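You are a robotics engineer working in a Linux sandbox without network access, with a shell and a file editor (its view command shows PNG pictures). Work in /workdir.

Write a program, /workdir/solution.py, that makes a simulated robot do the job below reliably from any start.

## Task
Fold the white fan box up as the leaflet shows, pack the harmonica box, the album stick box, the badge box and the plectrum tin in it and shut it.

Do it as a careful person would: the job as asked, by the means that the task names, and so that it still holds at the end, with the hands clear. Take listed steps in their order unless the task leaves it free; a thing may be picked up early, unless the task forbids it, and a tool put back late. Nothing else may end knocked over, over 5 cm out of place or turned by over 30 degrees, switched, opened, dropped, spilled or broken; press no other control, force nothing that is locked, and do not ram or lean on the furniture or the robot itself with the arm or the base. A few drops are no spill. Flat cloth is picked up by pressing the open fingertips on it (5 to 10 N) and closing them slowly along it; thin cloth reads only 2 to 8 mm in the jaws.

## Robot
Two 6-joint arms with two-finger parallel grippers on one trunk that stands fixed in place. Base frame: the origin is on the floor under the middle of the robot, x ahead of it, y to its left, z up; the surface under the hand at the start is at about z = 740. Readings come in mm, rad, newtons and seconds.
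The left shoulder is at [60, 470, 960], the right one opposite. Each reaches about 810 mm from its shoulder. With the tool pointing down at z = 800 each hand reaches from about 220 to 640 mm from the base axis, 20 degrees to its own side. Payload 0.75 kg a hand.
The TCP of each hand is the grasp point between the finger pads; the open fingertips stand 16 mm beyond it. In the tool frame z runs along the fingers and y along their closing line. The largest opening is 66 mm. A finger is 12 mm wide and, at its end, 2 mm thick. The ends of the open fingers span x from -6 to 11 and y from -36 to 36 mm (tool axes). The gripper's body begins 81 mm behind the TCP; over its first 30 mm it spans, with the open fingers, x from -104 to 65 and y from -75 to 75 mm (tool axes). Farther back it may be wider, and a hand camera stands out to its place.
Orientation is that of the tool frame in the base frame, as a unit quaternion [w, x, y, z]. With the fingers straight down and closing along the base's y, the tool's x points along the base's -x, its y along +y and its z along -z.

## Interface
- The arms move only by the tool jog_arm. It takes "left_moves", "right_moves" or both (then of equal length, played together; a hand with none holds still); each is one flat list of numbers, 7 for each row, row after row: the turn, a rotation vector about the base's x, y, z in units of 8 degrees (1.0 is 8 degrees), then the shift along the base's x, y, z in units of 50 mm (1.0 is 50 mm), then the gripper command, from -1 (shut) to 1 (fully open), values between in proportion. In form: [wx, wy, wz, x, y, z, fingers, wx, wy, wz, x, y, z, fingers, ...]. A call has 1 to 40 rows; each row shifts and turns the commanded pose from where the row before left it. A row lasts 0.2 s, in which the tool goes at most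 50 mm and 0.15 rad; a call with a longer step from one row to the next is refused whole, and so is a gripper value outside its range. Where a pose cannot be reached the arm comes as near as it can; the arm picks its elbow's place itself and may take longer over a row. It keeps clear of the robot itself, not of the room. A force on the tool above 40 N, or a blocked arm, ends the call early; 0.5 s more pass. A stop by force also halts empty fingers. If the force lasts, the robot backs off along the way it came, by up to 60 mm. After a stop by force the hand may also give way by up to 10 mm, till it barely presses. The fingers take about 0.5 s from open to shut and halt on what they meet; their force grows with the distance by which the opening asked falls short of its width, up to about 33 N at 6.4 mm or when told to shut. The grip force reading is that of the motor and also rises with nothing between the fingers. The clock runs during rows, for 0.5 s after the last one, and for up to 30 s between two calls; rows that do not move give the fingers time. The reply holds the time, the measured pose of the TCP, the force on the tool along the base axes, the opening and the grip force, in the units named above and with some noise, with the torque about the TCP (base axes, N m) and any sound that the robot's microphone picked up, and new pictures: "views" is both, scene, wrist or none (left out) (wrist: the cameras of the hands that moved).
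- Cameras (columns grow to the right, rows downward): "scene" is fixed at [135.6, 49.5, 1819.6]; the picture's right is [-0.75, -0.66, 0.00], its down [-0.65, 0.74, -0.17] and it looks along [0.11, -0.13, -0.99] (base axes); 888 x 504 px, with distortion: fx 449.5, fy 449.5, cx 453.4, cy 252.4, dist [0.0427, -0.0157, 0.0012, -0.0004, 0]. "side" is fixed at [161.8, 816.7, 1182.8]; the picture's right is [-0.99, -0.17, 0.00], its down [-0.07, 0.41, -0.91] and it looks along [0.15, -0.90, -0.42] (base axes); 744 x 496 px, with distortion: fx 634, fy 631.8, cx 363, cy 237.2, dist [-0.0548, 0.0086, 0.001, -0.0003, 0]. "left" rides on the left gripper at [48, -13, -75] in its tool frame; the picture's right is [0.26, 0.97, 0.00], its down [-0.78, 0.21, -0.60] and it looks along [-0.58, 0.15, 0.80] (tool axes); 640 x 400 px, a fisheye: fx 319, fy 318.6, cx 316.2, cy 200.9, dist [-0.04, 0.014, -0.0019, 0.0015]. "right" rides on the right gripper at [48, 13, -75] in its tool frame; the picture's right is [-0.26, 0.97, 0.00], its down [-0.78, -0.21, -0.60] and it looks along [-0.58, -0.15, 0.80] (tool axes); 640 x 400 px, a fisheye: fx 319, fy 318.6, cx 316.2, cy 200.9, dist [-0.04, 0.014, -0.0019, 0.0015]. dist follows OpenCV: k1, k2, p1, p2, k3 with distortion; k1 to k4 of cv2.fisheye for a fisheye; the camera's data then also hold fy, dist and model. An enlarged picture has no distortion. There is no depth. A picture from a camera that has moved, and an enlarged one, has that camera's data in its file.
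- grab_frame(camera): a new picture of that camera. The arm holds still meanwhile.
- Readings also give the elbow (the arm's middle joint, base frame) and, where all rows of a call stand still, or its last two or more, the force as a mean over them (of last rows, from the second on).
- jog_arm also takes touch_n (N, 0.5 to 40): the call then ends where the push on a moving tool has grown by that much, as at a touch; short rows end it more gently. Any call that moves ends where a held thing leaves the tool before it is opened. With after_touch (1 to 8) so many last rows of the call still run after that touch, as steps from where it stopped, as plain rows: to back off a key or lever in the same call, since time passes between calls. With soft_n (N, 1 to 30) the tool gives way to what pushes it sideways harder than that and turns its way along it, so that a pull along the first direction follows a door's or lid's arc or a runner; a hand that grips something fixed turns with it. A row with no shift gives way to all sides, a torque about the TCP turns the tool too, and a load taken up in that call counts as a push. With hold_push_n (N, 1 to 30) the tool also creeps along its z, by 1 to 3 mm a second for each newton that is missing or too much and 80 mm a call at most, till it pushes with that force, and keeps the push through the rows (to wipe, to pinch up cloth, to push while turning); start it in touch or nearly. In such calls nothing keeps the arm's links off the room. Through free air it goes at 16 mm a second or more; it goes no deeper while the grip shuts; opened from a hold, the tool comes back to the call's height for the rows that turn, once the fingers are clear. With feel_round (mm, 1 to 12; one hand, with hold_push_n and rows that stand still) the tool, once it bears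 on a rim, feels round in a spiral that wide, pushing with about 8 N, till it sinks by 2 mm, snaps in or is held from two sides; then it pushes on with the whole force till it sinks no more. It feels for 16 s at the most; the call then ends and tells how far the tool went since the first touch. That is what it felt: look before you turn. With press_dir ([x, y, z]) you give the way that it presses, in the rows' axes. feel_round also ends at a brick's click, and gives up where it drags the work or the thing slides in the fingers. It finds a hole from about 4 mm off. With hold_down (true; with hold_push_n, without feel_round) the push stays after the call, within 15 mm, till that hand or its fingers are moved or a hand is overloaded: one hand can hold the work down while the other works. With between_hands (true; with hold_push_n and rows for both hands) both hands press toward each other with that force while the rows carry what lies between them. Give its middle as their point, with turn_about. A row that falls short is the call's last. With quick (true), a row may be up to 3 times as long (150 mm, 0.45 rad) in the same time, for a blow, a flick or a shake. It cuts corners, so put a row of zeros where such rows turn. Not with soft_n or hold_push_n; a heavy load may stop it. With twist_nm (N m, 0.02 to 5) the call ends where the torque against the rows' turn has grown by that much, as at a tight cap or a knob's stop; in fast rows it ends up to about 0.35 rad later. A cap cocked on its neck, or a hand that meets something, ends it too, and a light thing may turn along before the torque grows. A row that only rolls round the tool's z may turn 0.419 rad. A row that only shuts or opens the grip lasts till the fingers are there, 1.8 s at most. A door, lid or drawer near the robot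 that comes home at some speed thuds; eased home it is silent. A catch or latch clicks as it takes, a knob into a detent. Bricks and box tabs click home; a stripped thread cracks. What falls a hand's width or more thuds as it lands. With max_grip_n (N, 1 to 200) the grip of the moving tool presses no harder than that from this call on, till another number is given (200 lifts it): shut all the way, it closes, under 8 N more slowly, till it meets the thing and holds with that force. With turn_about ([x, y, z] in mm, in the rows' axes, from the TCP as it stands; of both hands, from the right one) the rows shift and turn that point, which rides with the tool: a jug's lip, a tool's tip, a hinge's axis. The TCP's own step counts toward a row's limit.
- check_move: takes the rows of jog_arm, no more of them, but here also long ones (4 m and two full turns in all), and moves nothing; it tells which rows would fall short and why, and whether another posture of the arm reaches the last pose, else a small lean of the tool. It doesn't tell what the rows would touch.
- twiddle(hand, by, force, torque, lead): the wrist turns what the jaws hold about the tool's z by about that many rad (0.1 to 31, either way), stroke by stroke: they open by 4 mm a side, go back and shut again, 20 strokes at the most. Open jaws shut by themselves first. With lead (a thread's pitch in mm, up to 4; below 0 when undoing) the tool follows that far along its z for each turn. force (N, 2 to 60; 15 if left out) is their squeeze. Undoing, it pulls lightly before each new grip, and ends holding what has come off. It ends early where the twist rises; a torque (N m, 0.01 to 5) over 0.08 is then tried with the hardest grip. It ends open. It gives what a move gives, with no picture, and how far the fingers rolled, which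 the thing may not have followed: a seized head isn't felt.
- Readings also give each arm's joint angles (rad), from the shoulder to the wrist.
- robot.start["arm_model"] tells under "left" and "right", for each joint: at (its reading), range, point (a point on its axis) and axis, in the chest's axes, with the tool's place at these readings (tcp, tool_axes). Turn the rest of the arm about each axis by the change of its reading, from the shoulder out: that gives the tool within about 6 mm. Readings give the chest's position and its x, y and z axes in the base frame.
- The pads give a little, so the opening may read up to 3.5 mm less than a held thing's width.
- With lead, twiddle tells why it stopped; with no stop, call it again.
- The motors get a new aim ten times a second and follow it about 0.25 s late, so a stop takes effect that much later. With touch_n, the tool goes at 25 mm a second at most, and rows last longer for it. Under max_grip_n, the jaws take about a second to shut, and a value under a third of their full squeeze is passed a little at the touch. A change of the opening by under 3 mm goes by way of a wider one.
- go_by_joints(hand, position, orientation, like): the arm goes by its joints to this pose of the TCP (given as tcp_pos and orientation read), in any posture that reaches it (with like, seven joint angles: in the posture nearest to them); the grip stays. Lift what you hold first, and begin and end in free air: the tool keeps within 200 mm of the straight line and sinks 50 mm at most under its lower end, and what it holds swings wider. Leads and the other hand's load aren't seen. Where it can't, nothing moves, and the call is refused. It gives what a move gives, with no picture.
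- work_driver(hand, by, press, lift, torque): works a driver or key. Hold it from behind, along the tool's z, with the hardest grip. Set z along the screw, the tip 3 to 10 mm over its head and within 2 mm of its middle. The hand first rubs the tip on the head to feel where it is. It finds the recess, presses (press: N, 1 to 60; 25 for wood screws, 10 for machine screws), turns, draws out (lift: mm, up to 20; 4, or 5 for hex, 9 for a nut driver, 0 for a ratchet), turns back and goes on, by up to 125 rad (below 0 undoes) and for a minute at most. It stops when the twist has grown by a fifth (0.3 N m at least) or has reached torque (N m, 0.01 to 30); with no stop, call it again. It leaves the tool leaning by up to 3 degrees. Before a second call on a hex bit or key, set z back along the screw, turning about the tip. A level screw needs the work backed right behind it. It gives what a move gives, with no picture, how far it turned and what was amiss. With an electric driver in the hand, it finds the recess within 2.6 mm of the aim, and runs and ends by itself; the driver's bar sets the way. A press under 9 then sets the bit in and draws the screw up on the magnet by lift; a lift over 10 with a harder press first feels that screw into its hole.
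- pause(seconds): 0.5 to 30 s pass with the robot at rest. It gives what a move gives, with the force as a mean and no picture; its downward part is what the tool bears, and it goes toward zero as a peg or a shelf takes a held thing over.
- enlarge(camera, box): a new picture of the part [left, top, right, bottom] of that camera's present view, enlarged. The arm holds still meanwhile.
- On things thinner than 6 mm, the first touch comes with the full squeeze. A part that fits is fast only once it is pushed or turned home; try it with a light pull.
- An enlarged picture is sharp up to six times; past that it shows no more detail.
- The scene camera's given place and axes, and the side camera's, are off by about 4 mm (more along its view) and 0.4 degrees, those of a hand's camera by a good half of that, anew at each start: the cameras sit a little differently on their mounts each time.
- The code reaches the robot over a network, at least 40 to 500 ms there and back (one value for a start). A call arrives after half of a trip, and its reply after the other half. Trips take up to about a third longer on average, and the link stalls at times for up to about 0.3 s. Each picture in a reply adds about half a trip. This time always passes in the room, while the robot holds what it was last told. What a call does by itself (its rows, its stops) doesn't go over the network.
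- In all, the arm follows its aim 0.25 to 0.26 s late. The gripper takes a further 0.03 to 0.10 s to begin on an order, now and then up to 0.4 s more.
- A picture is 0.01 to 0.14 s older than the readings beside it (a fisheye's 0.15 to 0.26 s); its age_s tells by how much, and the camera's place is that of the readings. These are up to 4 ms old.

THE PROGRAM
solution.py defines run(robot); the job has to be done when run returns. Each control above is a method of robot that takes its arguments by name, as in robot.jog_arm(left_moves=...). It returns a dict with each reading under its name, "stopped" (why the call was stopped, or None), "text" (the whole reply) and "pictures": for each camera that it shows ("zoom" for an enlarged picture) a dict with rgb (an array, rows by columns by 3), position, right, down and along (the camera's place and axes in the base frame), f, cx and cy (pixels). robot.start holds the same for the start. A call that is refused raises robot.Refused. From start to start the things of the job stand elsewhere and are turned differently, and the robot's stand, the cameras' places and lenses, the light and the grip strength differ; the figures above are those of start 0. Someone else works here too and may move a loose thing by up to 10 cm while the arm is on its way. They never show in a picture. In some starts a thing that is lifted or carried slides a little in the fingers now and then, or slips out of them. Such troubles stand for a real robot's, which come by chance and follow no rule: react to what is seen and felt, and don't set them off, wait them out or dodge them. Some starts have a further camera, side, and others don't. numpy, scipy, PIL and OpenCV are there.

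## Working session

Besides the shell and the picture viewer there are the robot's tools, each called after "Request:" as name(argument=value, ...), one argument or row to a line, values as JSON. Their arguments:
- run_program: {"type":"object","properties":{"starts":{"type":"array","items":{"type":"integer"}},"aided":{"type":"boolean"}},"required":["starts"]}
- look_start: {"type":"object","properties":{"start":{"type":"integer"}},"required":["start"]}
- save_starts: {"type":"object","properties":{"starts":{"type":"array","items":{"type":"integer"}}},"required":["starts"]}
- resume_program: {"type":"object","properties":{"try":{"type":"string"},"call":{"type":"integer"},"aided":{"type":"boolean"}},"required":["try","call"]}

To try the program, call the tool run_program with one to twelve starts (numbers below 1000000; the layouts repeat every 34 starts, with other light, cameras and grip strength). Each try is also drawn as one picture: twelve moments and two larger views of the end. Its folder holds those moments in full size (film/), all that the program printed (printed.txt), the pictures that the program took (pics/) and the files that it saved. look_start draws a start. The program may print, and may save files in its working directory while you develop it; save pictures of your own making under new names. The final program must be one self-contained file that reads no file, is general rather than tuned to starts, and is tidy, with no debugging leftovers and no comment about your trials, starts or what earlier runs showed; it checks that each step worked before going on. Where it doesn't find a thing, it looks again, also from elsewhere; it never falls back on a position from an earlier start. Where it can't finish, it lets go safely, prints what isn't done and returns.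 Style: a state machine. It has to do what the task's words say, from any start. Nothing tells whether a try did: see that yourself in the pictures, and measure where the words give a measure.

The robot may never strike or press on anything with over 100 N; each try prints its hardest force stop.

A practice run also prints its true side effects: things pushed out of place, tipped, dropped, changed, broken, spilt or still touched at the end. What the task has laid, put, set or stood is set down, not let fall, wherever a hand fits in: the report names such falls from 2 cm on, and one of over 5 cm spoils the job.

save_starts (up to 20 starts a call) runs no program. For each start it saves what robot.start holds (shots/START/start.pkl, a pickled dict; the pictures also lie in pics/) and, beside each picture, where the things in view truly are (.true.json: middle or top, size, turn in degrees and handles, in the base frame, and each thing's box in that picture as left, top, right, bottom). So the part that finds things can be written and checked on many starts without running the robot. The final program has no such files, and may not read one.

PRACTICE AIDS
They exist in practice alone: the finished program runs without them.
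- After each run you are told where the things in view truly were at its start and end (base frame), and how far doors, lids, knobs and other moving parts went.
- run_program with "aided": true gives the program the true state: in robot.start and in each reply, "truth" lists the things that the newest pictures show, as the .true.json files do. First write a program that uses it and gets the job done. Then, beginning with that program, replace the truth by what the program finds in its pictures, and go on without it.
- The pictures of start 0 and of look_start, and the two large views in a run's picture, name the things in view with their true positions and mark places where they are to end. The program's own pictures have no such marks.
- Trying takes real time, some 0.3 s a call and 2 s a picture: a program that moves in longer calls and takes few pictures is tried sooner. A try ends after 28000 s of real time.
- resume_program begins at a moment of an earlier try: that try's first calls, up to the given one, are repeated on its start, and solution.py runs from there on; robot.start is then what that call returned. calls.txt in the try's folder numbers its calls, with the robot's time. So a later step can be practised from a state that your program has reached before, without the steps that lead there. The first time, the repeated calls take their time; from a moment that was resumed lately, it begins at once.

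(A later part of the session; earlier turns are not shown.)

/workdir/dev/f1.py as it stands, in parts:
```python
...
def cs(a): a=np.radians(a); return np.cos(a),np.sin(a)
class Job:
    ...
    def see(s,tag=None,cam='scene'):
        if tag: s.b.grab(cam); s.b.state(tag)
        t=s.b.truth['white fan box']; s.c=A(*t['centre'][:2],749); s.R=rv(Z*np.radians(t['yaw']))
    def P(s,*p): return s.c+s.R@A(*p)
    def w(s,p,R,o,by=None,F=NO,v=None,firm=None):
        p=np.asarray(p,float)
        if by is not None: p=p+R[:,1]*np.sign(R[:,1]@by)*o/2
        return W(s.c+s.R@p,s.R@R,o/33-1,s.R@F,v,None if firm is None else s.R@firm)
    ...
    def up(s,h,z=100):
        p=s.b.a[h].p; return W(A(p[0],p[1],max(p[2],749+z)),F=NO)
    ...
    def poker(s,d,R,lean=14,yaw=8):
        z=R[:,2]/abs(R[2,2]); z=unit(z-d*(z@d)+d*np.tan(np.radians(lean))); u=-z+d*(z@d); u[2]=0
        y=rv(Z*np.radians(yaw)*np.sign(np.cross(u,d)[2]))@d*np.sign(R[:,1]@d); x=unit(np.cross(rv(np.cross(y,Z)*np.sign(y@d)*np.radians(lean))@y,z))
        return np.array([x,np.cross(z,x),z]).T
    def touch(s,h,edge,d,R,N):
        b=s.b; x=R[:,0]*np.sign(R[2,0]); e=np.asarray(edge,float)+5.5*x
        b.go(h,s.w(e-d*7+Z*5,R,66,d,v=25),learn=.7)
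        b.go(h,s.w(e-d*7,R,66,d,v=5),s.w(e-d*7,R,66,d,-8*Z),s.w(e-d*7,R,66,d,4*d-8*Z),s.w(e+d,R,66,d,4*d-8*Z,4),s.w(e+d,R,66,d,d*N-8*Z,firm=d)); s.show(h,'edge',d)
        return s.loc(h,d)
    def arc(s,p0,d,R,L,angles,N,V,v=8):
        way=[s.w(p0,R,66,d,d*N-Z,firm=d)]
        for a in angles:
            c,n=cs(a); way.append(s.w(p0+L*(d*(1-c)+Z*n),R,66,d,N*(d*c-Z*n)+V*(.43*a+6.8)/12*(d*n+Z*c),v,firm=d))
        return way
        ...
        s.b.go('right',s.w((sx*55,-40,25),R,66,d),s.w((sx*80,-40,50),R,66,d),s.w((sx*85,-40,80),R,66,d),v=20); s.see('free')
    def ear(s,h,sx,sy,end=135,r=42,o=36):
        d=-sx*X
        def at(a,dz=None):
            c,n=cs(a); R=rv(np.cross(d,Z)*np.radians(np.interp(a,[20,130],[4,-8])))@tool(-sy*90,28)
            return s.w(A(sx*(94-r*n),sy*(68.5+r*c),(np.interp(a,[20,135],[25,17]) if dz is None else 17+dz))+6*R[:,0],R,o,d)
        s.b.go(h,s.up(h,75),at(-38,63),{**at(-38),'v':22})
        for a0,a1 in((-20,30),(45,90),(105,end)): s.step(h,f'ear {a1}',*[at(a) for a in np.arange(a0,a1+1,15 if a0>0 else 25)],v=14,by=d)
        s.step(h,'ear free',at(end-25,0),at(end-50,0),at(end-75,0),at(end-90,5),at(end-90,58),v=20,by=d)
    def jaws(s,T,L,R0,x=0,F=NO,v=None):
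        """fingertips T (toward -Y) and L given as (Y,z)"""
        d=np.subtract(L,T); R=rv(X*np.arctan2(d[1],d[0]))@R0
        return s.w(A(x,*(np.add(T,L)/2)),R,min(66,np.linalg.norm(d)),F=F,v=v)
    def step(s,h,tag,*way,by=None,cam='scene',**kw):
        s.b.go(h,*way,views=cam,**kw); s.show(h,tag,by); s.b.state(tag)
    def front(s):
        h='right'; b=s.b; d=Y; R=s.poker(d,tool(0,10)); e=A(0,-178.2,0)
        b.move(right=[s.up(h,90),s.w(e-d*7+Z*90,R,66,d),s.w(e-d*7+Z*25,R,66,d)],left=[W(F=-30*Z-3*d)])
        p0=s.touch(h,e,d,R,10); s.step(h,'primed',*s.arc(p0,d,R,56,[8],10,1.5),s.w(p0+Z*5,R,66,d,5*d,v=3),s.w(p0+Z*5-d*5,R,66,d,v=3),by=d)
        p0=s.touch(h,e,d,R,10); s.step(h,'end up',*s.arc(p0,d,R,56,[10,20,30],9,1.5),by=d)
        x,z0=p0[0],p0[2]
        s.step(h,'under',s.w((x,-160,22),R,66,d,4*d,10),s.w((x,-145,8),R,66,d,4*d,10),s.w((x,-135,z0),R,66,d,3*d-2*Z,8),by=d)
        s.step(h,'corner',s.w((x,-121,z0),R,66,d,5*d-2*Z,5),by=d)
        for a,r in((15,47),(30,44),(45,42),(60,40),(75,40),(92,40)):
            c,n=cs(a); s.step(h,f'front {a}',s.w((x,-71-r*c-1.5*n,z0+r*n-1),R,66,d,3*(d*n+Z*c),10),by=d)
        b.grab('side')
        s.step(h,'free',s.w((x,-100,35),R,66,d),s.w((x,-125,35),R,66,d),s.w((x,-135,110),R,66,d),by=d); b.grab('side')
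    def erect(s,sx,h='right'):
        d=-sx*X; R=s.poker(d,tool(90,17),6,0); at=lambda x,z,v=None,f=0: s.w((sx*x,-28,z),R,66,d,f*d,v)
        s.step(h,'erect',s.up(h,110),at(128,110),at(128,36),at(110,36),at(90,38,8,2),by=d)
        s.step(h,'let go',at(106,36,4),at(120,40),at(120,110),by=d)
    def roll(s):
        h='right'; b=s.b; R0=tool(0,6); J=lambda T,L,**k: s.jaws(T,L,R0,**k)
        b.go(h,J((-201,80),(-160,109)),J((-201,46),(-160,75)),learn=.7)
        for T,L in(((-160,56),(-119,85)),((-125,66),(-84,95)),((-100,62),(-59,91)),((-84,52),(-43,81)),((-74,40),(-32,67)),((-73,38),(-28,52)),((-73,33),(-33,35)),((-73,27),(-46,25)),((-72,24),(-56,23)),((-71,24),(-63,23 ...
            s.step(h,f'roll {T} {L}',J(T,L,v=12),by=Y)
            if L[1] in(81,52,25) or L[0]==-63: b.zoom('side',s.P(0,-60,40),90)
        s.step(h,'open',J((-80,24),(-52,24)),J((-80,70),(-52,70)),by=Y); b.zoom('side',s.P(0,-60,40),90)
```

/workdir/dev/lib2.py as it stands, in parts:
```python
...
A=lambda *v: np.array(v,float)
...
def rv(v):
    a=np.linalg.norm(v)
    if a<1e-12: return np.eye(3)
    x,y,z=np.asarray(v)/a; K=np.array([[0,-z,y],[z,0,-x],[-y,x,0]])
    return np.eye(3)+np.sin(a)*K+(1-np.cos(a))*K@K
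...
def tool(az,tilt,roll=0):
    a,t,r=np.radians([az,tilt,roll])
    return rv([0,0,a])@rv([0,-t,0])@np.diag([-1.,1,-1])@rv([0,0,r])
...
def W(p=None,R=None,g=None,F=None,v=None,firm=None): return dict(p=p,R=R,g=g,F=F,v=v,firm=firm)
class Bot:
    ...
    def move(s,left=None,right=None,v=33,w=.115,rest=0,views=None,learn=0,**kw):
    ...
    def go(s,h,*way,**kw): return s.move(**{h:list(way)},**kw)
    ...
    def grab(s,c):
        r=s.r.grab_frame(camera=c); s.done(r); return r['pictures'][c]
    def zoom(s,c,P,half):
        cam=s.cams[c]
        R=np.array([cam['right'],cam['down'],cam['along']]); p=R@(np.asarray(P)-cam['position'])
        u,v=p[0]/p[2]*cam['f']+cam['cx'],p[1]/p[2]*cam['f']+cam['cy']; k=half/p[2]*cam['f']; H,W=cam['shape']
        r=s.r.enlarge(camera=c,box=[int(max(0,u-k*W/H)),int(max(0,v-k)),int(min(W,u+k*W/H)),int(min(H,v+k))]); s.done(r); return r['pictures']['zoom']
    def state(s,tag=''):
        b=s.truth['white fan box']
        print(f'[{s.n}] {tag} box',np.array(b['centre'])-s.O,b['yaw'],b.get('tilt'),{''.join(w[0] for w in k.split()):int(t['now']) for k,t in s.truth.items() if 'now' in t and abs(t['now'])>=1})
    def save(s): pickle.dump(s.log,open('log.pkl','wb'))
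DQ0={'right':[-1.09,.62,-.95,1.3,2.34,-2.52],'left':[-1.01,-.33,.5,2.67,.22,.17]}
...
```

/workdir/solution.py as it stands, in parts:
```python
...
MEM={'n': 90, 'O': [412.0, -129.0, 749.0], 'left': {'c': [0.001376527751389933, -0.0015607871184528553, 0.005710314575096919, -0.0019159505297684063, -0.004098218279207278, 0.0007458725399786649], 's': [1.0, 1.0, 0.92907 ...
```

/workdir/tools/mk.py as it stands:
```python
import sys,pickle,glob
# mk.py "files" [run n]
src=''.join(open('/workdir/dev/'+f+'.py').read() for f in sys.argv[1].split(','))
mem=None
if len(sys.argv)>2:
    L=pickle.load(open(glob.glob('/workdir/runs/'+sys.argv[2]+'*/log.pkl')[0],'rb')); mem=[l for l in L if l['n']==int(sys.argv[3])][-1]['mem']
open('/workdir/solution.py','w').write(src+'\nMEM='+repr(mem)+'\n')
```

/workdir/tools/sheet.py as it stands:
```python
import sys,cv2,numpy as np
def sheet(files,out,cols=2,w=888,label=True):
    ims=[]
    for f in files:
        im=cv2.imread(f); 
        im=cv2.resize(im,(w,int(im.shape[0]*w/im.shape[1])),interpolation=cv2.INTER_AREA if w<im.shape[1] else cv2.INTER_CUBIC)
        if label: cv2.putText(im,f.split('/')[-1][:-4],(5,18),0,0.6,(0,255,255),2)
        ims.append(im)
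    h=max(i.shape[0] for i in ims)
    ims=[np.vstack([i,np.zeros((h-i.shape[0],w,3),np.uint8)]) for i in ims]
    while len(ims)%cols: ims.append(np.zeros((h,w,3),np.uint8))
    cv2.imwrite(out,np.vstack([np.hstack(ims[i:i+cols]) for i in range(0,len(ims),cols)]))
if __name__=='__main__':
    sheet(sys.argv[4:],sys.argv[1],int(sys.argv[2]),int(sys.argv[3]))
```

View /tmp/s.png

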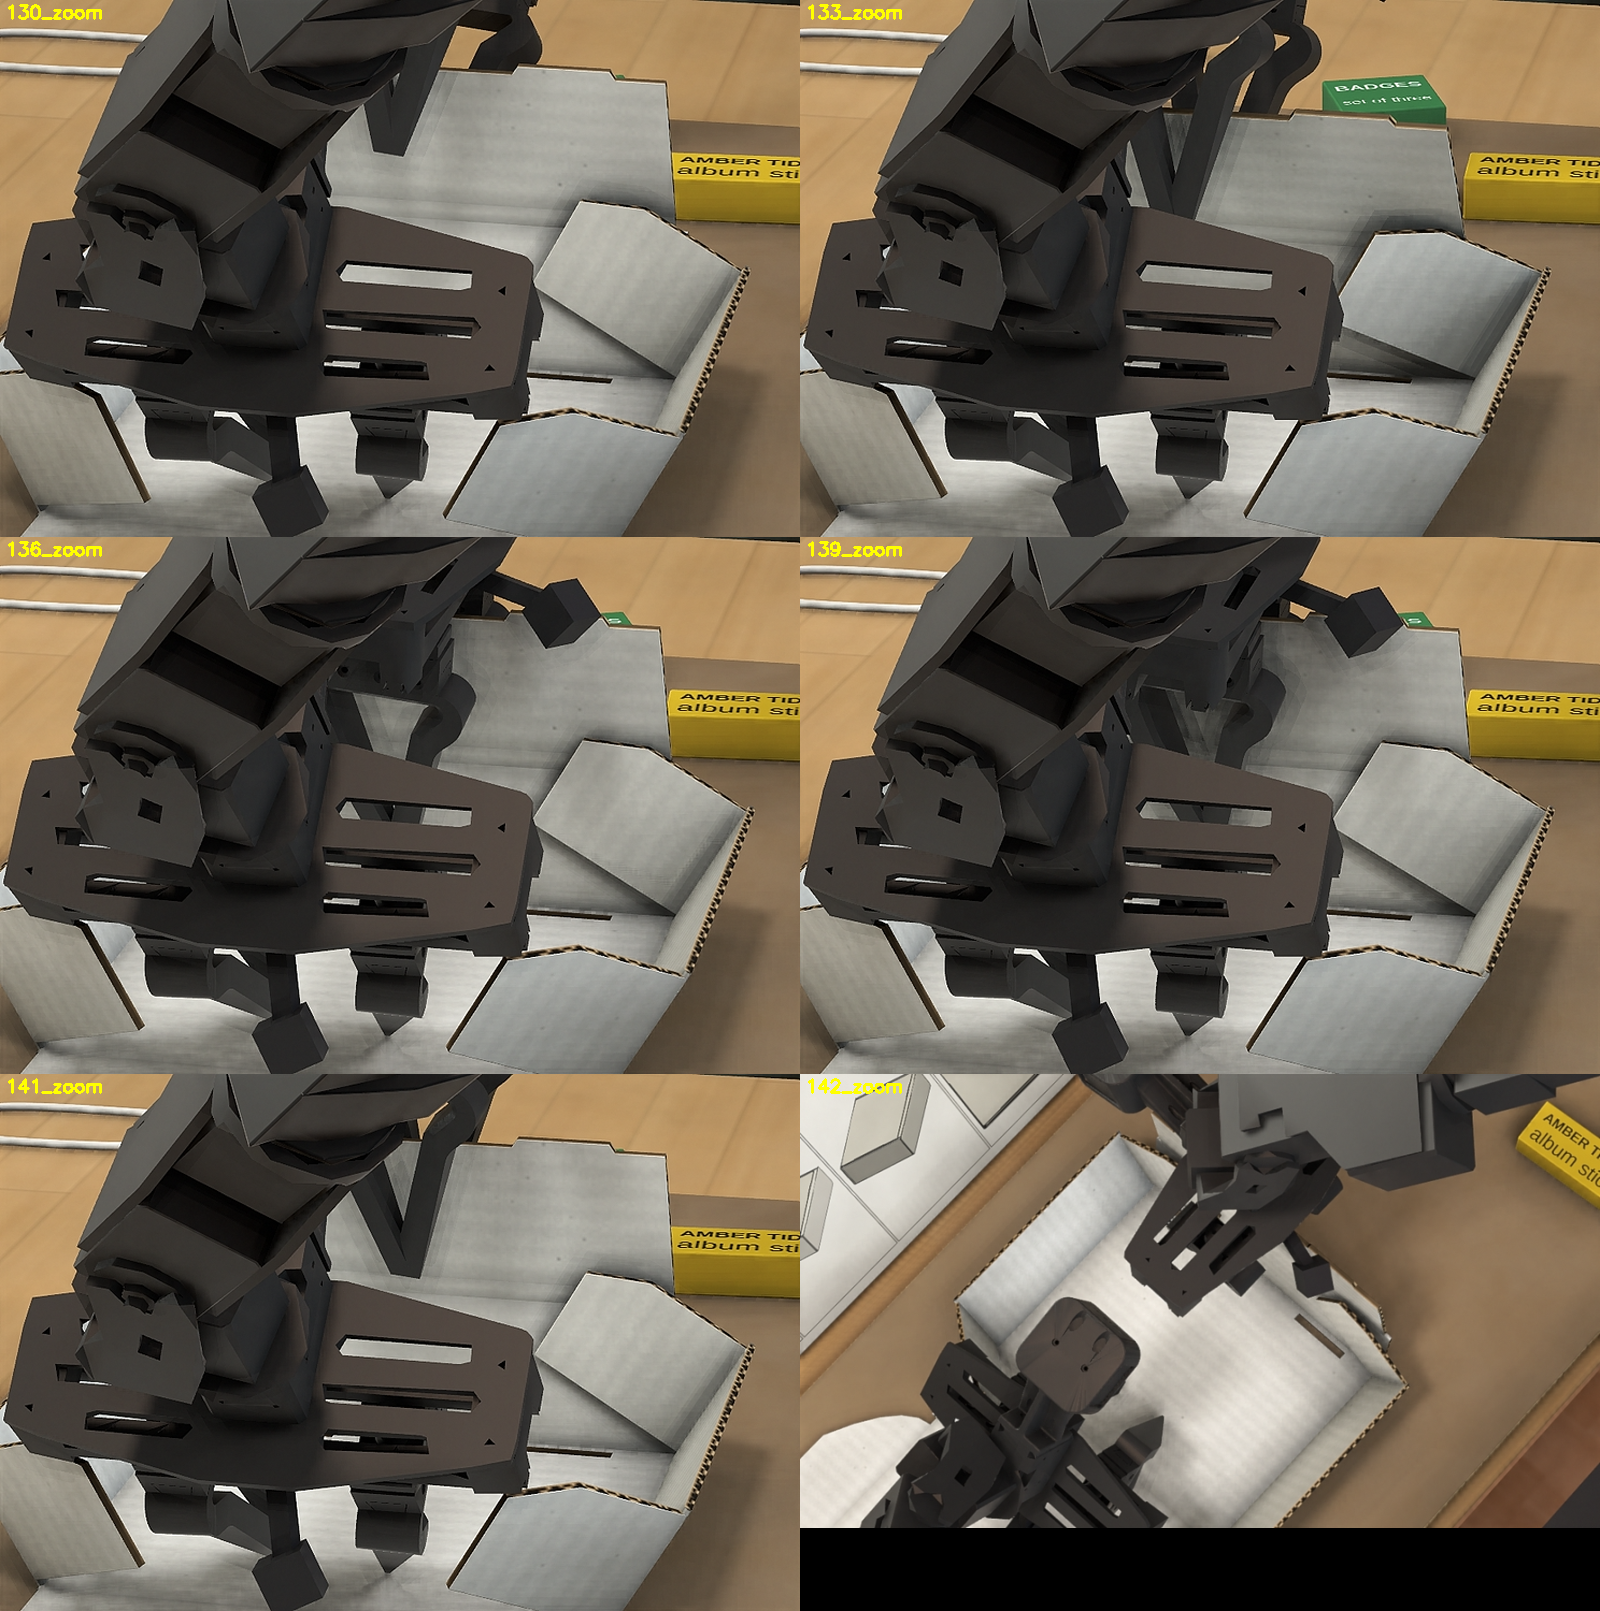

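```bash
cd /workdir
python3 - <<'E'
s=open('dev/f1.py').read()
a=s.index("    def ear(s"); b=s.index("    def jaws(s")
s=s[:a]+'''    def ear(s,h,sx,sy,end=135,r=42,o=36):
        d=-sx*X
        def at(a,dz=None):
            c,n=cs(a); R=rv(np.cross(d,Z)*np.radians(np.interp(a,[20,130],[4,-8])))@tool(-sy*90,28)
            return s.w(A(sx*(94-r*n),sy*(68.5+r*c),(np.interp(a,[20,135],[25,17]) if dz is None else 17+dz))+6*R[:,0],R,o,d)
        s.b.go(h,s.up(h,75),at(-38,63),{**at(-38),'v':22})
        s.step(h,'ear 135',*[at(a) for a in np.arange(-15,136,15)],v=14,by=d)
        if end>135: s.step(h,f'ear {end}',*[at(a) for a in np.arange(150,end+1,15)],v=10,by=d)
        s.step(h,'ear free',*[at(a,0) for a in np.arange(end-20,end-115,-22)],at(end-115,5),at(end-115,58),v=16,by=d)
'''+s[b:]
a=s.index("    def front(s"); b=s.index("    def erect(s")
s=s[:a]+'''    def front(s):
        h='right'; b=s.b; d=Y; R=s.poker(d,tool(0,10)); e=A(0,-178.2,0)
        b.move(right=[s.up(h,90),s.w(e-d*7+Z*90,R,66,d),s.w(e-d*7+Z*25,R,66,d)],left=[W(F=-30*Z-3*d)])
        p0=s.touch(h,e,d,R,10); s.step(h,'primed',*s.arc(p0,d,R,56,[8],10,1.5),s.w(p0+Z*5,R,66,d,5*d,v=3),s.w(p0+Z*5-d*5,R,66,d,v=3),by=d)
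        p0=s.touch(h,e,d,R,10); s.step(h,'end up',*s.arc(p0,d,R,56,[10,20,30],9,1.5),by=d)
        x=p0[0]; at=lambda y,z,f=3: s.w((x,y,z),R,66,d,f*d+1.5*Z,8)
        s.step(h,'front',at(-169,38,4),at(-158,46),at(-120,46),by=d)
        s.step(h,'front',at(-100,45),at(-73,42),by=d)
        s.step(h,'free',s.w((x,-100,35),R,66,d,v=8),s.w((x,-135,30),R,66,d,v=8),s.w((x,-165,35),R,66,d),s.w((x,-185,46),R,66,d),by=d)
'''+s[b:]
a=s.index("    def roll(s")
s=s[:a]+'''    def roll(s):
        h='right'; b=s.b; R0=tool(0,6); J=lambda T,L,**k: s.jaws(T,L,R0,**k)
        b.go(h,J((-185,46),(-140,110)),J((-215,70),(-174,99)),J((-211,33),(-170,62)),learn=.7)
        for T,L in(((-166,43),(-125,72)),((-136,59),(-95,88)),((-106,63),(-65,92)),((-86,54),(-45,83)),((-74,40),(-32,67)),((-73,38),(-28,52)),((-73,33),(-33,35)),((-73,27),(-46,25)),((-72,24),(-56,23)),((-71,24),(-63,23))):
            s.step(h,f'roll {T} {L}',J(T,L,v=12),by=Y)
            if L[1] in(83,52,25) or L[0]==-63: b.zoom('side',s.P(0,-60,40),90)
        s.step(h,'open',J((-80,24),(-52,24)),J((-80,70),(-52,70)),by=Y); b.zoom('side',s.P(0,-60,40),90)
'''
open('dev/f1.py','w').write(s)
E
cat > dev/e18.py <<'E'
def run(robot):
    b=Bot(robot,DQ0,MEM); b.grab('scene'); j=Job(b)
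    for sx in(1,-1): j.ear('right',sx,-1,180); j.erect(sx)
    b.grab('side'); b.state('side view')
    j.front(); j.see('before roll')
    j.roll(); b.zoom('scene',j.P(0,-30,40),130)
    b.save()
E
python3 tools/mk.py lib2,f1,e18 034 71
```

```text
(no output)
```

Request:
resume_program(
  try="034_start0",
  call=71,
  aided=true,
)

```text
start 0: the program ran to its end; ended at 194 s after 43 calls; force stops 0; side effects: fan box is still touched; picture: runs/039_start0/film.png
truly, at the start (base frame, mm): white fan box middle [412.0, -129.0, 750.0], turned 0.0 degrees; harmonica box middle [359.0, 318.0, 760.0], turned 108.0 degrees; white fan box inside top [412.0, -127.0, 752.0], turned 0.0 degrees; album stick box middle [311.0, -363.0, 758.0], turned -176.0 degrees; badge box middle [394.0, -443.0, 758.0], turned -158.0 degrees; plectrum tin middle [282.0, 212.0, 758.0], turned -55.0 degrees; white fan box left lid wing middle [308.0, 64.0, 750.0], turned to 0.0 degrees (shut 90.0, open 0.0); white fan box lid middle [412.0, 61.0, 750.0], turned to 0.0 degrees (shut 90.0, open 0.0); white fan box left back ear middle [298.0, -32.0, 750.0], turned to 0.0 degrees (shut 90.0, open 0.0); white fan box back wall middle [412.0, -31.0, 750.0], turned to -0.0 degrees (shut 90.0, open 0.0); packing project board middle [397.0, -70.0, 744.0], turned -90.0 degrees; white fan box lid flap middle [412.0, 148.0, 750.0], turned to 0.0 degrees (shut 90.0, open 0.0); white fan box left side middle [297.0, -129.0, 750.0], turned to 0.0 degrees (shut 90.0, open 0.0); white fan box right lid wing middle [516.0, 64.0, 750.0], turned to 0.0 degrees (shut 90.0, open 0.0); white fan box right back ear middle [526.0, -32.0, 750.0], turned to 0.0 degrees (shut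 90.0, open 0.0); white fan box right side middle [527.0, -129.0, 750.0], turned to 0.0 degrees (shut 90.0, open 0.0)
truly, at the end (base frame, mm): white fan box middle [404.0, -113.0, 750.0], turned -1.0 degrees; harmonica box middle [359.0, 318.0, 760.0], turned 108.0 degrees; white fan box inside top [404.0, -111.0, 752.0], turned -1.0 degrees; album stick box middle [311.0, -363.0, 758.0], turned -176.0 degrees; badge box middle [394.0, -443.0, 758.0], turned -158.0 degrees; plectrum tin middle [282.0, 212.0, 758.0], turned -55.0 degrees; packing project board middle [397.0, -70.0, 744.0], turned -90.0 degrees; white fan box wall top middle [403.0, -203.0, 795.0], turned to 137.4 degrees (shut 90.0, open 0.0); white fan box inner wall middle [404.0, -178.0, 782.0], turned to 6.4 degrees (shut 90.0, open 0.0); white fan box back wall middle [405.0, -16.0, 751.0], turned to 0.4 degrees (shut 90.0, open 0.0); white fan box front wall middle [403.0, -196.0, 774.0], turned to 64.2 degrees (shut 90.0, open 0.0); white fan box right back ear middle [485.0, -30.0, 784.0], turned to 57.7 degrees (shut 90.0, open 0.0); white fan box right front ear middle [493.0, -156.0, 780.0], turned to 151.5 degrees (shut 90.0, open 0.0); white fan box right side middle [506.0, -114.0, 773.0], turned to 61.3 degrees (shut 90.0, open 0.0); white fan box left back ear middle [301.0, -28.0, 782.0], turned to 56.7 degrees (shut 90.0, open 0.0); white fan box left front ear middle [299.0, -161.0, 780.0], turned to 129.8 degrees (shut 90.0, open 0.0)
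truly, parts that move: white fan box left lid wing turns from 90 (shut) to 0 (open) degrees: 0 at the start, 0 to 0 on the way, 0 at the end; white fan box lid turns from 90 (shut) to 0 (open) degrees: 0 at the start, -0.1 to 0 on the way, -0.1 at the end; white fan box left back ear turns from 90 (shut) to 0 (open) degrees: 0 at the start, 0 to 56.7 on the way, 56.7 at the end; white fan box back wall turns from 90 (shut) to 0 (open) degrees: -0 at the start, -0 to 0.4 on the way, 0.4 at the end; white fan box lid flap turns from 90 (shut) to 0 (open) degrees: 0 at the start, 0 to 0 on the way, 0 at the end; white fan box left side turns from 90 (shut) to 0 (open) degrees: 0 at the start, 0 to 88.5 on the way, 57.7 at the end; white fan box right lid wing turns from 90 (shut) to 0 (open) degrees: 0 at the start, 0 to 0 on the way, 0 at the end; white fan box right back ear turns from 90 (shut) to 0 (open) degrees: 0 at the start, 0 to 63 on the way, 57.7 at the end
.7 -1.6 -0.3] F [ 0.3 -0.7 -2. ] w 49.8 t 179.7
[99] roll (-136, 59) (-95, 88) box [-7. 16.  1.] -1.0 0 {'rbe': 57, 'lbe': 56, 'rs': 74, 'ls': 57, 'iw': 2, 'wt': 16, 'fw': 69, 'lfe': 80, 'rfe': 89}
[100] roll (-106, 63) (-65, 92) r [   2.  -108.4   63.5] err [ 2.1 -2.6  0.3] F [-2.  -3.1 -0.1] w 49.7 t 181.1
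[100] roll (-106, 63) (-65, 92) box [-7. 16.  1.] -1.0 0 {'rbe': 57, 'lbe': 56, 'rs': 74, 'ls': 57, 'iw': 3, 'wt': 19, 'fw': 85, 'lfe': 90, 'rfe': 89}
[101] roll (-86, 54) (-45, 83) r [  2.7 -86.9  55.4] err [ 2.7 -1.   1.6] F [-2.6 -3.1  2.7] w 50.3 t 182.3
[101] roll (-86, 54) (-45, 83) box [-7. 16.  1.] -1.0 0 {'rbe': 57, 'lbe': 56, 'rs': 75, 'ls': 57, 'iw': 7, 'wt': 27, 'fw': 94, 'lfe': 107, 'rfe': 107}
[103] roll (-74, 40) (-32, 67) r [  2.7 -72.   44.8] err [2.8 2.  5.3] F [-2.2 -2.1  5.2] w 50.5 t 183.8
[103] roll (-74, 40) (-32, 67) box [-8. 16.  1.] -1.0 0 {'rbe': 57, 'lbe': 56, 'rs': 73, 'ls': 57, 'iw': 12, 'wt': 38, 'fw': 101, 'lfe': 127, 'rfe': 142}
[104] roll (-73, 38) (-28, 52) r [  2.8 -67.6  45. ] err [3.  5.4 7.4] F [-2.1  0.2  5.5] w 47.3 t 185.8
[104] roll (-73, 38) (-28, 52) box [-8. 16.  1.] -1.0 0 {'rbe': 57, 'lbe': 56, 'rs': 67, 'ls': 57, 'iw': 14, 'wt': 51, 'fw': 105, 'lfe': 145, 'rfe': 147}
[106] roll (-73, 33) (-33, 35) r [  2.5 -65.3  39.6] err [2.7 8.  7.2] F [-0.4  2.   4.4] w 40.9 t 187.5
[106] roll (-73, 33) (-33, 35) box [-8. 16.  1.] -1.0 0 {'rbe': 57, 'lbe': 56, 'rs': 65, 'ls': 57, 'iw': 12, 'wt': 81, 'fw': 103, 'lfe': 155, 'rfe': 162}
[107] roll (-73, 27) (-46, 25) r [  2.3 -64.   34.9] err [2.5 9.1 8.3] F [-1.1  0.4  5.8] w 27.3 t 188.7
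[107] roll (-73, 27) (-46, 25) box [-8. 16.  1.] -1.0 0 {'rbe': 57, 'lbe': 56, 'rs': 64, 'ls': 57, 'iw': 10, 'wt': 107, 'fw': 107, 'lfe': 169, 'rfe': 171}
[109] roll (-72, 24) (-56, 23) r [  2.4 -66.   36. ] err [ 2.5  6.8 12.2] F [0.6 2.2 7.1] w 17.7 t 190.4
[109] roll (-72, 24) (-56, 23) box [-8. 16.  1.] -1.0 0 {'rbe': 57, 'lbe': 56, 'rs': 61, 'ls': 57, 'iw': 3, 'wt': 129, 'fw': 101, 'lfe': 165, 'rfe': 170}
[110] roll (-71, 24) (-63, 23) r [  2.2 -68.9  37.4] err [ 2.4  5.1 13.2] F [-5.9 -6.3 16.9] w 14.2 t 191.4
[110] roll (-71, 24) (-63, 23) box [-8. 16.  1.] -1.0 0 {'rbe': 57, 'lbe': 56, 'rs': 61, 'ls': 57, 'iw': -7, 'wt': 145, 'fw': 96, 'lfe': 160, 'rfe': 168}
[112] open r [  0.9 -80.7  69.2] err [ 0.9 -0.9 -0.8] F [-0.9 -0.3 -1.6] w 27.6 t 193.3
[112] open box [-8. 16.  1.] -1.0 0 {'rbe': 57, 'lbe': 56, 'rs': 61, 'ls': 57, 'iw': 6, 'wt': 137, 'fw': 68, 'lfe': 134, 'rfe': 154}
```

```bash
cd /workdir; head -48 runs/039_start0/printed.txt; python3 tools/sheet.py /tmp/s.png 2 800 runs/039_start0/pics/*zoom.png
```

```text
[74] ear 135 r [ 62.7 -44.8  11.8] err [-2.1 -0.6 -2.3] F [-3.1 -1.9  0.7] w 36.2 t 121.4
[74] ear 135 box [-7. 15.  1.] -1.0 0 {'rbe': 61, 'lbe': 56, 'rs': 59, 'ls': 66, 'lfe': 64, 'rfe': 132}
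[75] ear 180 r [ 85.5 -30.3  11.3] err [-8.6  1.4 -2.5] F [-9.7 -5.3  5.3] w 35.4 t 123.4
[75] ear 180 box [-6. 16.  1.] -1.0 0 {'rbe': 61, 'lbe': 56, 'rs': 39, 'ls': 66, 'lfe': 64, 'rfe': 172}
[76] ear free r [ 56.3 -92.1  71.9] err [ 0.  -0.5 -0.1] F [ 1.1  0.7 -1.8] w 36.6 t 127.2
[76] ear free box [-6. 16.  1.] 0.0 0 {'rbe': 61, 'lbe': 56, 'rs': 60, 'ls': 66, 'lfe': 64, 'rfe': 89}
[77] erect r [ 92.1 -31.   34.6] err [ 2.1 -2.7 -3.5] F [ 8.9  3.4 -3.7] w 66.0 t 130.4
[77] erect box [-7. 15.  1.] -1.0 0 {'rbe': 59, 'lbe': 56, 'rs': 83, 'ls': 66, 'lfe': 64, 'rfe': 89}
[78] let go r [118.4 -30.  107.3] err [-1.6 -2.  -2.4] F [ 0.9  0.5 -1.4] w 66.0 t 133.1
[78] let go box [-7. 15.  1.] -1.0 0 {'rbe': 57, 'lbe': 56, 'rs': 75, 'ls': 66, 'lfe': 64, 'rfe': 89}
[80] ear 135 r [-63.4 -45.3  14.1] err [ 1.1 -1.4 -0.1] F [-1.2 -1.8  1. ] w 35.7 t 139.2
[80] ear 135 box [-7. 16.  1.] -1.0 0 {'rbe': 57, 'lbe': 56, 'rs': 75, 'ls': 60, 'lfe': 129, 'rfe': 89}
[81] ear 180 r [-86.9 -35.8  14.6] err [ 7.  -4.5  0.5] F [ 5.5  0.9 -2.4] w 35.1 t 141.2
[81] ear 180 box [-7. 16.  1.] -1.0 0 {'rbe': 57, 'lbe': 56, 'rs': 75, 'ls': 17, 'lfe': 154, 'rfe': 89}
[82] ear free r [-57.2 -91.9  72.4] err [-1.2 -0.3  0.1] F [-0.3 -0.2 -1.9] w 35.9 t 144.8
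[82] ear free box [-7. 16.  1.] -1.0 0 {'rbe': 57, 'lbe': 56, 'rs': 75, 'ls': 44, 'lfe': 80, 'rfe': 89}
[83] erect r [-93.2 -27.7  37.9] err [-3.2  0.5 -0.3] F [-4.6 -1.8  0.9] w 65.9 t 148.1
[83] erect box [-7. 16.  1.] -1.0 0 {'rbe': 57, 'lbe': 56, 'rs': 75, 'ls': 88, 'lfe': 80, 'rfe': 89}
[84] let go r [-121.8  -27.8  110.3] err [-1.8  0.2  0. ] F [ 1.2  0.6 -2. ] w 65.9 t 150.9
[84] let go box [-7. 16.  1.] -1.0 0 {'rbe': 57, 'lbe': 56, 'rs': 75, 'ls': 58, 'lfe': 80, 'rfe': 89}
[85] side view box [-7. 16.  1.] -1.0 0 {'rbe': 57, 'lbe': 56, 'rs': 75, 'ls': 58, 'lfe': 80, 'rfe': 89}
[88] edge r [   4.3 -179.2    1. ] err [-1.3 -1.   0.2] F [ -2.6 -12.1  -0.4] w 65.9 t 158.6
[89] primed r [   2.4 -184.1    4.7] err [-1.9  0.1 -1.5] F [ 1.7  0.1 -2. ] w 65.9 t 160.2
[89] primed box [-7. 16.  1.] -1.0 0 {'rbe': 57, 'lbe': 56, 'rs': 74, 'ls': 58, 'fw': 1, 'lfe': 80, 'rfe': 89}
[91] edge r [   4.4 -179.1    1.1] err [-1.4 -0.9  0.2] F [-1.7 -8.4 -0.2] w 65.9 t 163.3
[92] end up r [   4.5 -174.3   28.6] err [ 0.1 -2.7 -0.6] F [-0.8 -8.1 -1. ] w 65.9 t 165.4
[92] end up box [-7. 16.  1.] -1.0 0 {'rbe': 57, 'lbe': 56, 'rs': 74, 'ls': 58, 'iw': 8, 'wt': 8, 'fw': 7, 'lfe': 80, 'rfe': 89}
[93] front r [   8.2 -123.8   48.1] err [ 4.1 -4.   2.1] F [-2.  -6.5  1.4] w 65.9 t 168.0
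[93] front box [-7. 16.  1.] -1.0 0 {'rbe': 57, 'lbe': 56, 'rs': 74, 'ls': 58, 'iw': 9, 'wt': 33, 'fw': 31, 'lfe': 80, 'rfe': 89}
[94] front r [  8.1 -73.7  46. ] err [ 3.9 -0.9  4. ] F [-1.9 -5.   2.6] w 65.9 t 170.3
[94] front box [-7. 16.  1.] -1.0 0 {'rbe': 57, 'lbe': 56, 'rs': 74, 'ls': 58, 'iw': 1, 'wt': 14, 'fw': 89, 'lfe': 94, 'rfe': 91}
[95] free r [   4.2 -185.7   45.5] err [-0.2 -0.8 -0.4] F [ 1.7  0.8 -1.8] w 65.9 t 173.3
[95] free box [-7. 16.  1.] -1.0 0 {'rbe': 57, 'lbe': 56, 'rs': 74, 'ls': 57, 'iw': 1, 'wt': 14, 'fw': 42, 'lfe': 94, 'rfe': 89}
[96] before roll box [-7. 16.  1.] -1.0 0 {'rbe': 57, 'lbe': 56, 'rs': 74, 'ls': 57, 'iw': 1, 'wt': 14, 'fw': 42, 'lfe': 94, 'rfe': 89}
[98] roll (-166, 43) (-125, 72) r [   1.8 -165.9   44.7] err [ 1.9 -0.1  1.6] F [ 0.2 -1.3 -1.5] w 49.8 t 178.3
[98] roll (-166, 43) (-125, 72) box [-7. 16.  1.] -1.0 0 {'rbe': 57, 'lbe': 56, 'rs': 74, 'ls': 57, 'iw': 2, 'wt': 16, 'fw': 50, 'lfe': 94, 'rfe': 89}
[99] roll (-136, 59) (-95, 88) r [   1.7 -137.4   58.8] err [ 1.7 -1.6 -0.3] F [ 0.3 -0.7 -2. ] w 49.8 t 179.7
[99] roll (-136, 59) (-95, 88) box [-7. 16.  1.] -1.0 0 {'rbe': 57, 'lbe': 56, 'rs': 74, 'ls': 57, 'iw': 2, 'wt': 16, 'fw': 69, 'lfe': 80, 'rfe': 89}
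[100] roll (-106, 63) (-65, 92) r [   2.  -108.4   63.5] err [ 2.1 -2.6  0.3] F [-2.  -3.1 -0.1] w 49.7 t 181.1
[100] roll (-106, 63) (-65, 92) box [-7. 16.  1.] -1.0 0 {'rbe': 57, 'lbe': 56, 'rs': 74, 'ls': 57, 'iw': 3, 'wt': 19, 'fw': 85, 'lfe': 90, 'rfe': 89}
[101] roll (-86, 54) (-45, 83) r [  2.7 -86.9  55.4] err [ 2.7 -1.   1.6] F [-2.6 -3.1  2.7] w 50.3 t 182.3
[101] roll (-86, 54) (-45, 83) box [-7. 16.  1.] -1.0 0 {'rbe': 57, 'lbe': 56, 'rs': 75, 'ls': 57, 'iw': 7, 'wt': 27, 'fw': 94, 'lfe': 107, 'rfe': 107}
[103] roll (-74, 40) (-32, 67) r [  2.7 -72.   44.8] err [2.8 2.  5.3] F [-2.2 -2.1  5.2] w 50.5 t 183.8
[103] roll (-74, 40) (-32, 67) box [-8. 16.  1.] -1.0 0 {'rbe': 57, 'lbe': 56, 'rs': 73, 'ls': 57, 'iw': 12, 'wt': 38, 'fw': 101, 'lfe': 127, 'rfe': 142}
[104] roll (-73, 38) (-28, 52) r [  2.8 -67.6  45. ] err [3.  5.4 7.4] F [-2.1  0.2  5.5] w 47.3 t 185.8
[104] roll (-73, 38) (-28, 52) box [-8. 16.  1.] -1.0 0 {'rbe': 57, 'lbe': 56, 'rs': 67, 'ls': 57, 'iw': 14, 'wt': 51, 'fw': 105, 'lfe': 145, 'rfe': 147}
[106] roll (-73, 33) (-33, 35) r [  2.5 -65.3  39.6] err [2.7 8.  7.2] F [-0.4  2.   4.4] w 40.9 t 187.5
[106] roll (-73, 33) (-33, 35) box [-8. 16.  1.] -1.0 0 {'rbe': 57, 'lbe': 56, 'rs': 65, 'ls': 57, 'iw': 12, 'wt': 81, 'fw': 103, 'lfe': 155, 'rfe': 162}
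```

View /tmp/s.png

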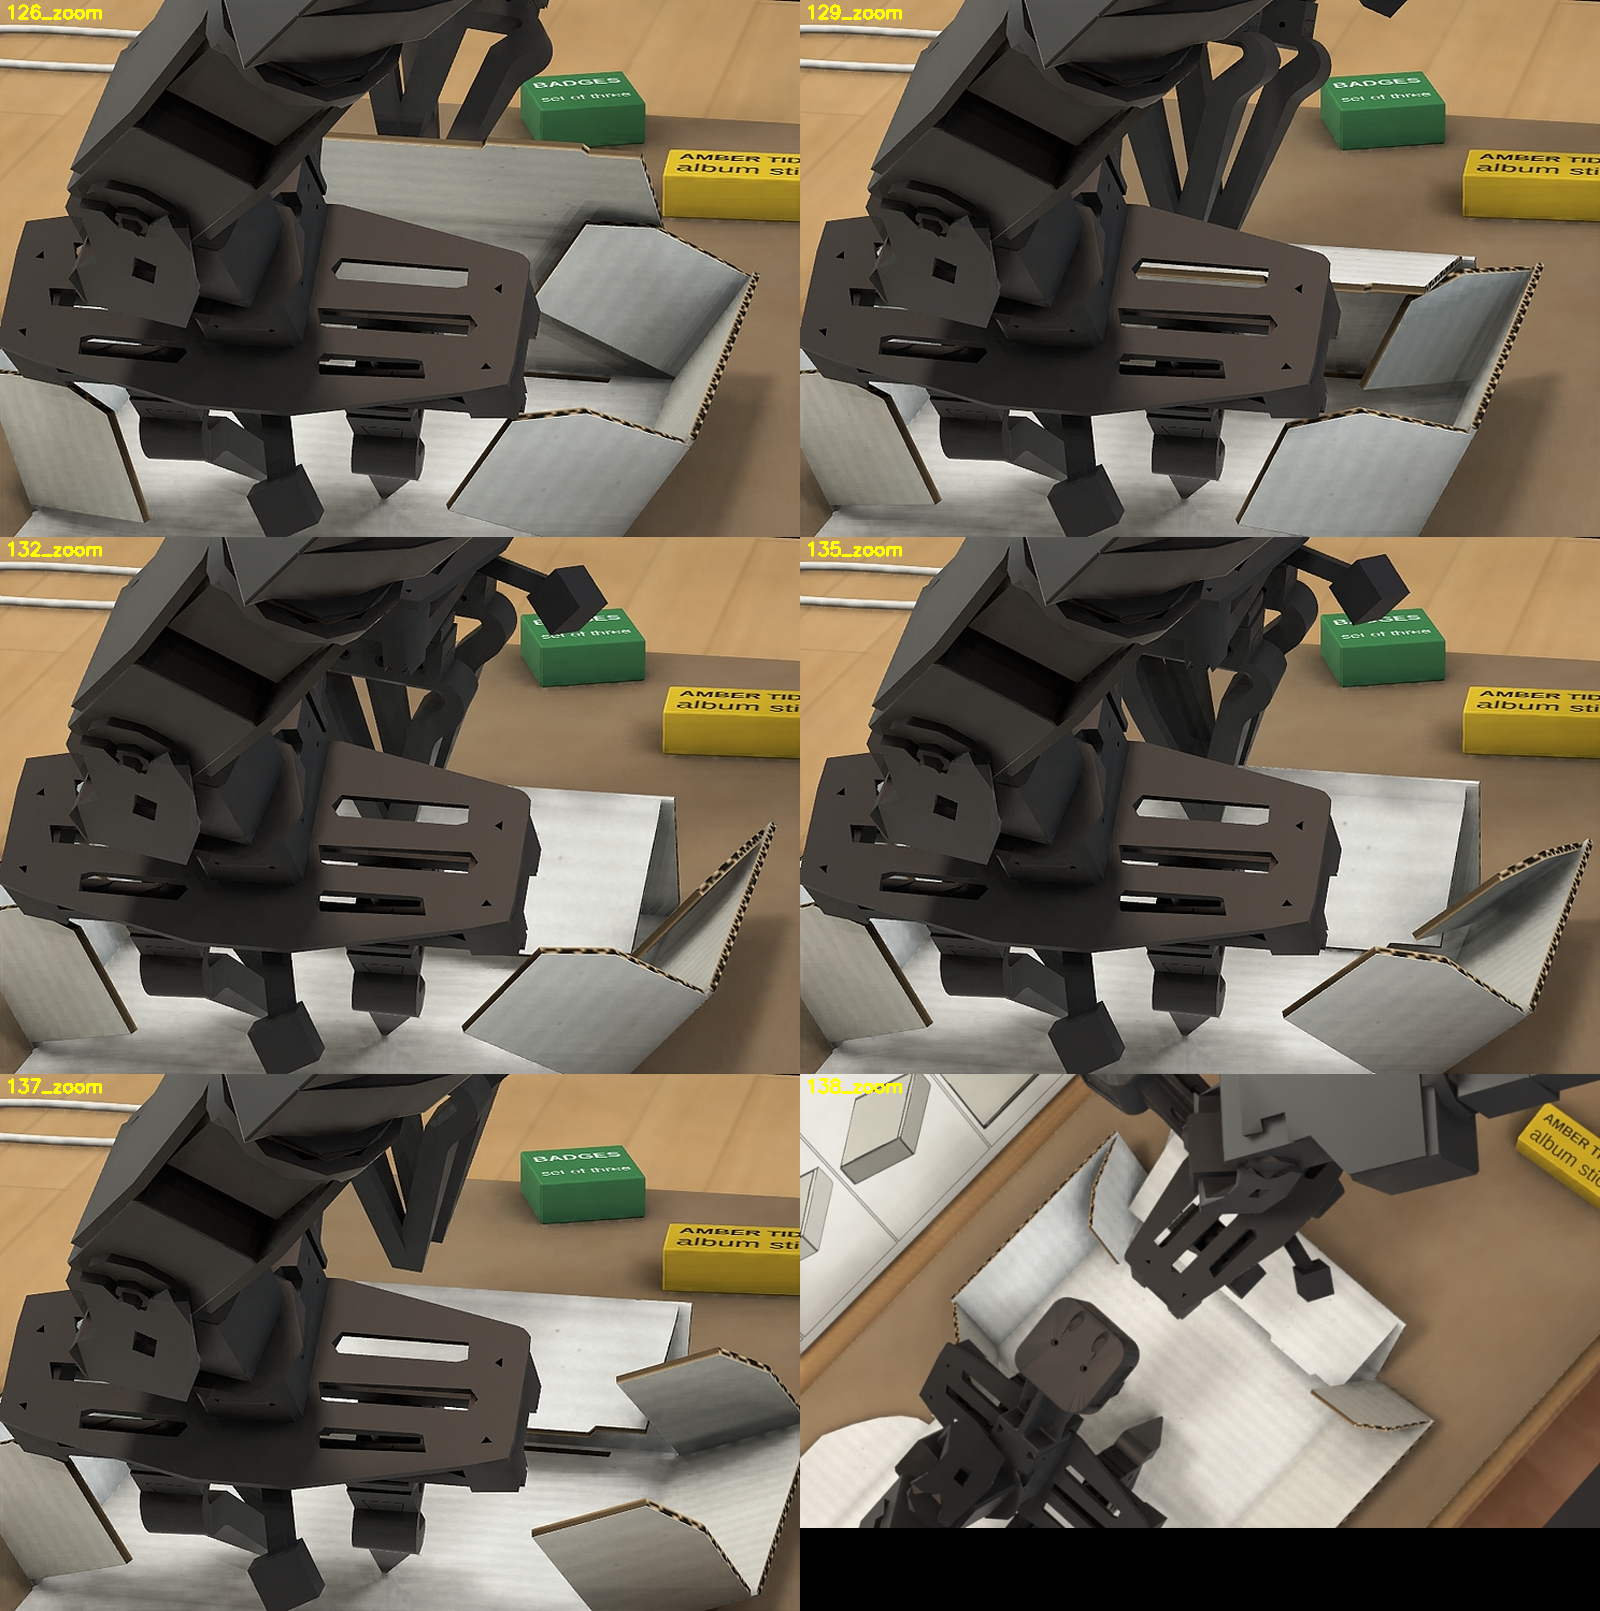

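```bash
cd /workdir
python3 - <<'E'
s=open('dev/f1.py').read()
a=s.index("    def front(s"); b=s.index("    def erect(s")
s=s[:a]+'''    def pinch(s,sx,h='right'):
        R=tool(90,28); at=lambda B,T,y,z=22,v=None: s.w(A(sx*(B+T)/2,y,z)+3*R[:,0],R,T-B,v=v)
        s.b.go(h,s.up(h,85),at(60,126,-125,85),at(60,126,-125,v=22))
        s.step(h,'ear in',at(60,126,-70,v=14),at(62,120,-45,v=14),at(76,108,-35,v=4))
        s.step(h,'pinched',at(87,95,-32,v=2),at(87,95,-32))
        s.step(h,'let go',at(76,108,-35,v=2),at(62,120,-45,v=5),at(60,126,-92,v=12),at(60,126,-95,85))
    def front(s):
        h='right'; b=s.b; d=Y; R=s.poker(d,tool(0,10)); e=A(0,-178.2,0)
        b.move(right=[s.up(h,90),s.w(e-d*7+Z*90,R,66,d),s.w(e-d*7+Z*25,R,66,d)],left=[W(F=-30*Z-3*d)])
        p0=s.touch(h,e,d,R,10); s.step(h,'primed',*s.arc(p0,d,R,56,[8],10,1.5),s.w(p0+Z*5,R,66,d,5*d,v=3),s.w(p0+Z*5-d*5,R,66,d,v=3),by=d)
        p0=s.touch(h,e,d,R,10); s.step(h,'end up',*s.arc(p0,d,R,56,[10,20,30],9,1.5),by=d)
        x=p0[0]; at=lambda y,z,f=3,l=14,u=0,v=8: s.w((x,y,z),s.poker(d,tool(0,10),l),66,d,f*d+u*Z,v)
        for y,z,l in((-158,45,8),(-140,56,2),(-118,60,0),(-98,56,0),(-88,50,0)): s.step(h,'bend',at(y,z,5,l,-1),by=d)
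        b.zoom('side',s.P(0,-60,40),90)
        s.step(h,'back',at(-120,52,0,4),at(-145,42,0,14),by=d)
        for y,z in((-120,42),(-95,42),(-75,40)): s.step(h,'front',at(y,z),by=d)
        b.zoom('side',s.P(0,-60,40),90)
        s.step(h,'free',at(-100,35,0),at(-135,30,0),at(-165,35,0,v=30),at(-185,46,0,v=30),by=d)
'''+s[b:]
a=s.index("    def roll(s")
s=s[:a]+'''    def roll(s):
        h='right'; b=s.b; R0=tool(0,6); J=lambda T,L,**k: s.jaws(T,L,R0,**k)
        b.go(h,J((-185,56),(-140,120)),J((-190,80),(-159,110)),J((-181,42),(-150,72)),learn=.7)
        for T,L in(((-121,48),(-90,78)),((-91,46),(-60,76)),((-74,38),(-43,68)),((-74,38),(-33,60)),((-74,38),(-30,50)),((-74,33),(-35,35)),((-74,27),(-46,25)),((-73,24),(-56,23)),((-71,24),(-63,23))):
            s.step(h,f'roll {T} {L}',J(T,L,v=10),by=Y)
            if L[1] in(68,50,25) or L[0]==-63: b.zoom('side',s.P(0,-60,40),90)
        s.step(h,'open',J((-80,24),(-52,24)),J((-80,70),(-52,70)),by=Y); b.zoom('side',s.P(0,-60,40),90)
'''
open('dev/f1.py','w').write(s)
E
cat > dev/e18.py <<'E'
def run(robot):
    b=Bot(robot,DQ0,MEM); b.grab('scene'); j=Job(b)
    for sx in(1,-1): j.pinch(sx)
    b.grab('side'); b.state('side view')
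    j.front(); j.see('before roll')
    j.roll(); b.zoom('scene',j.P(0,-30,40),130)
    b.save()
E
python3 tools/mk.py lib2,f1,e18 034 71
```

```text
(no output)
```

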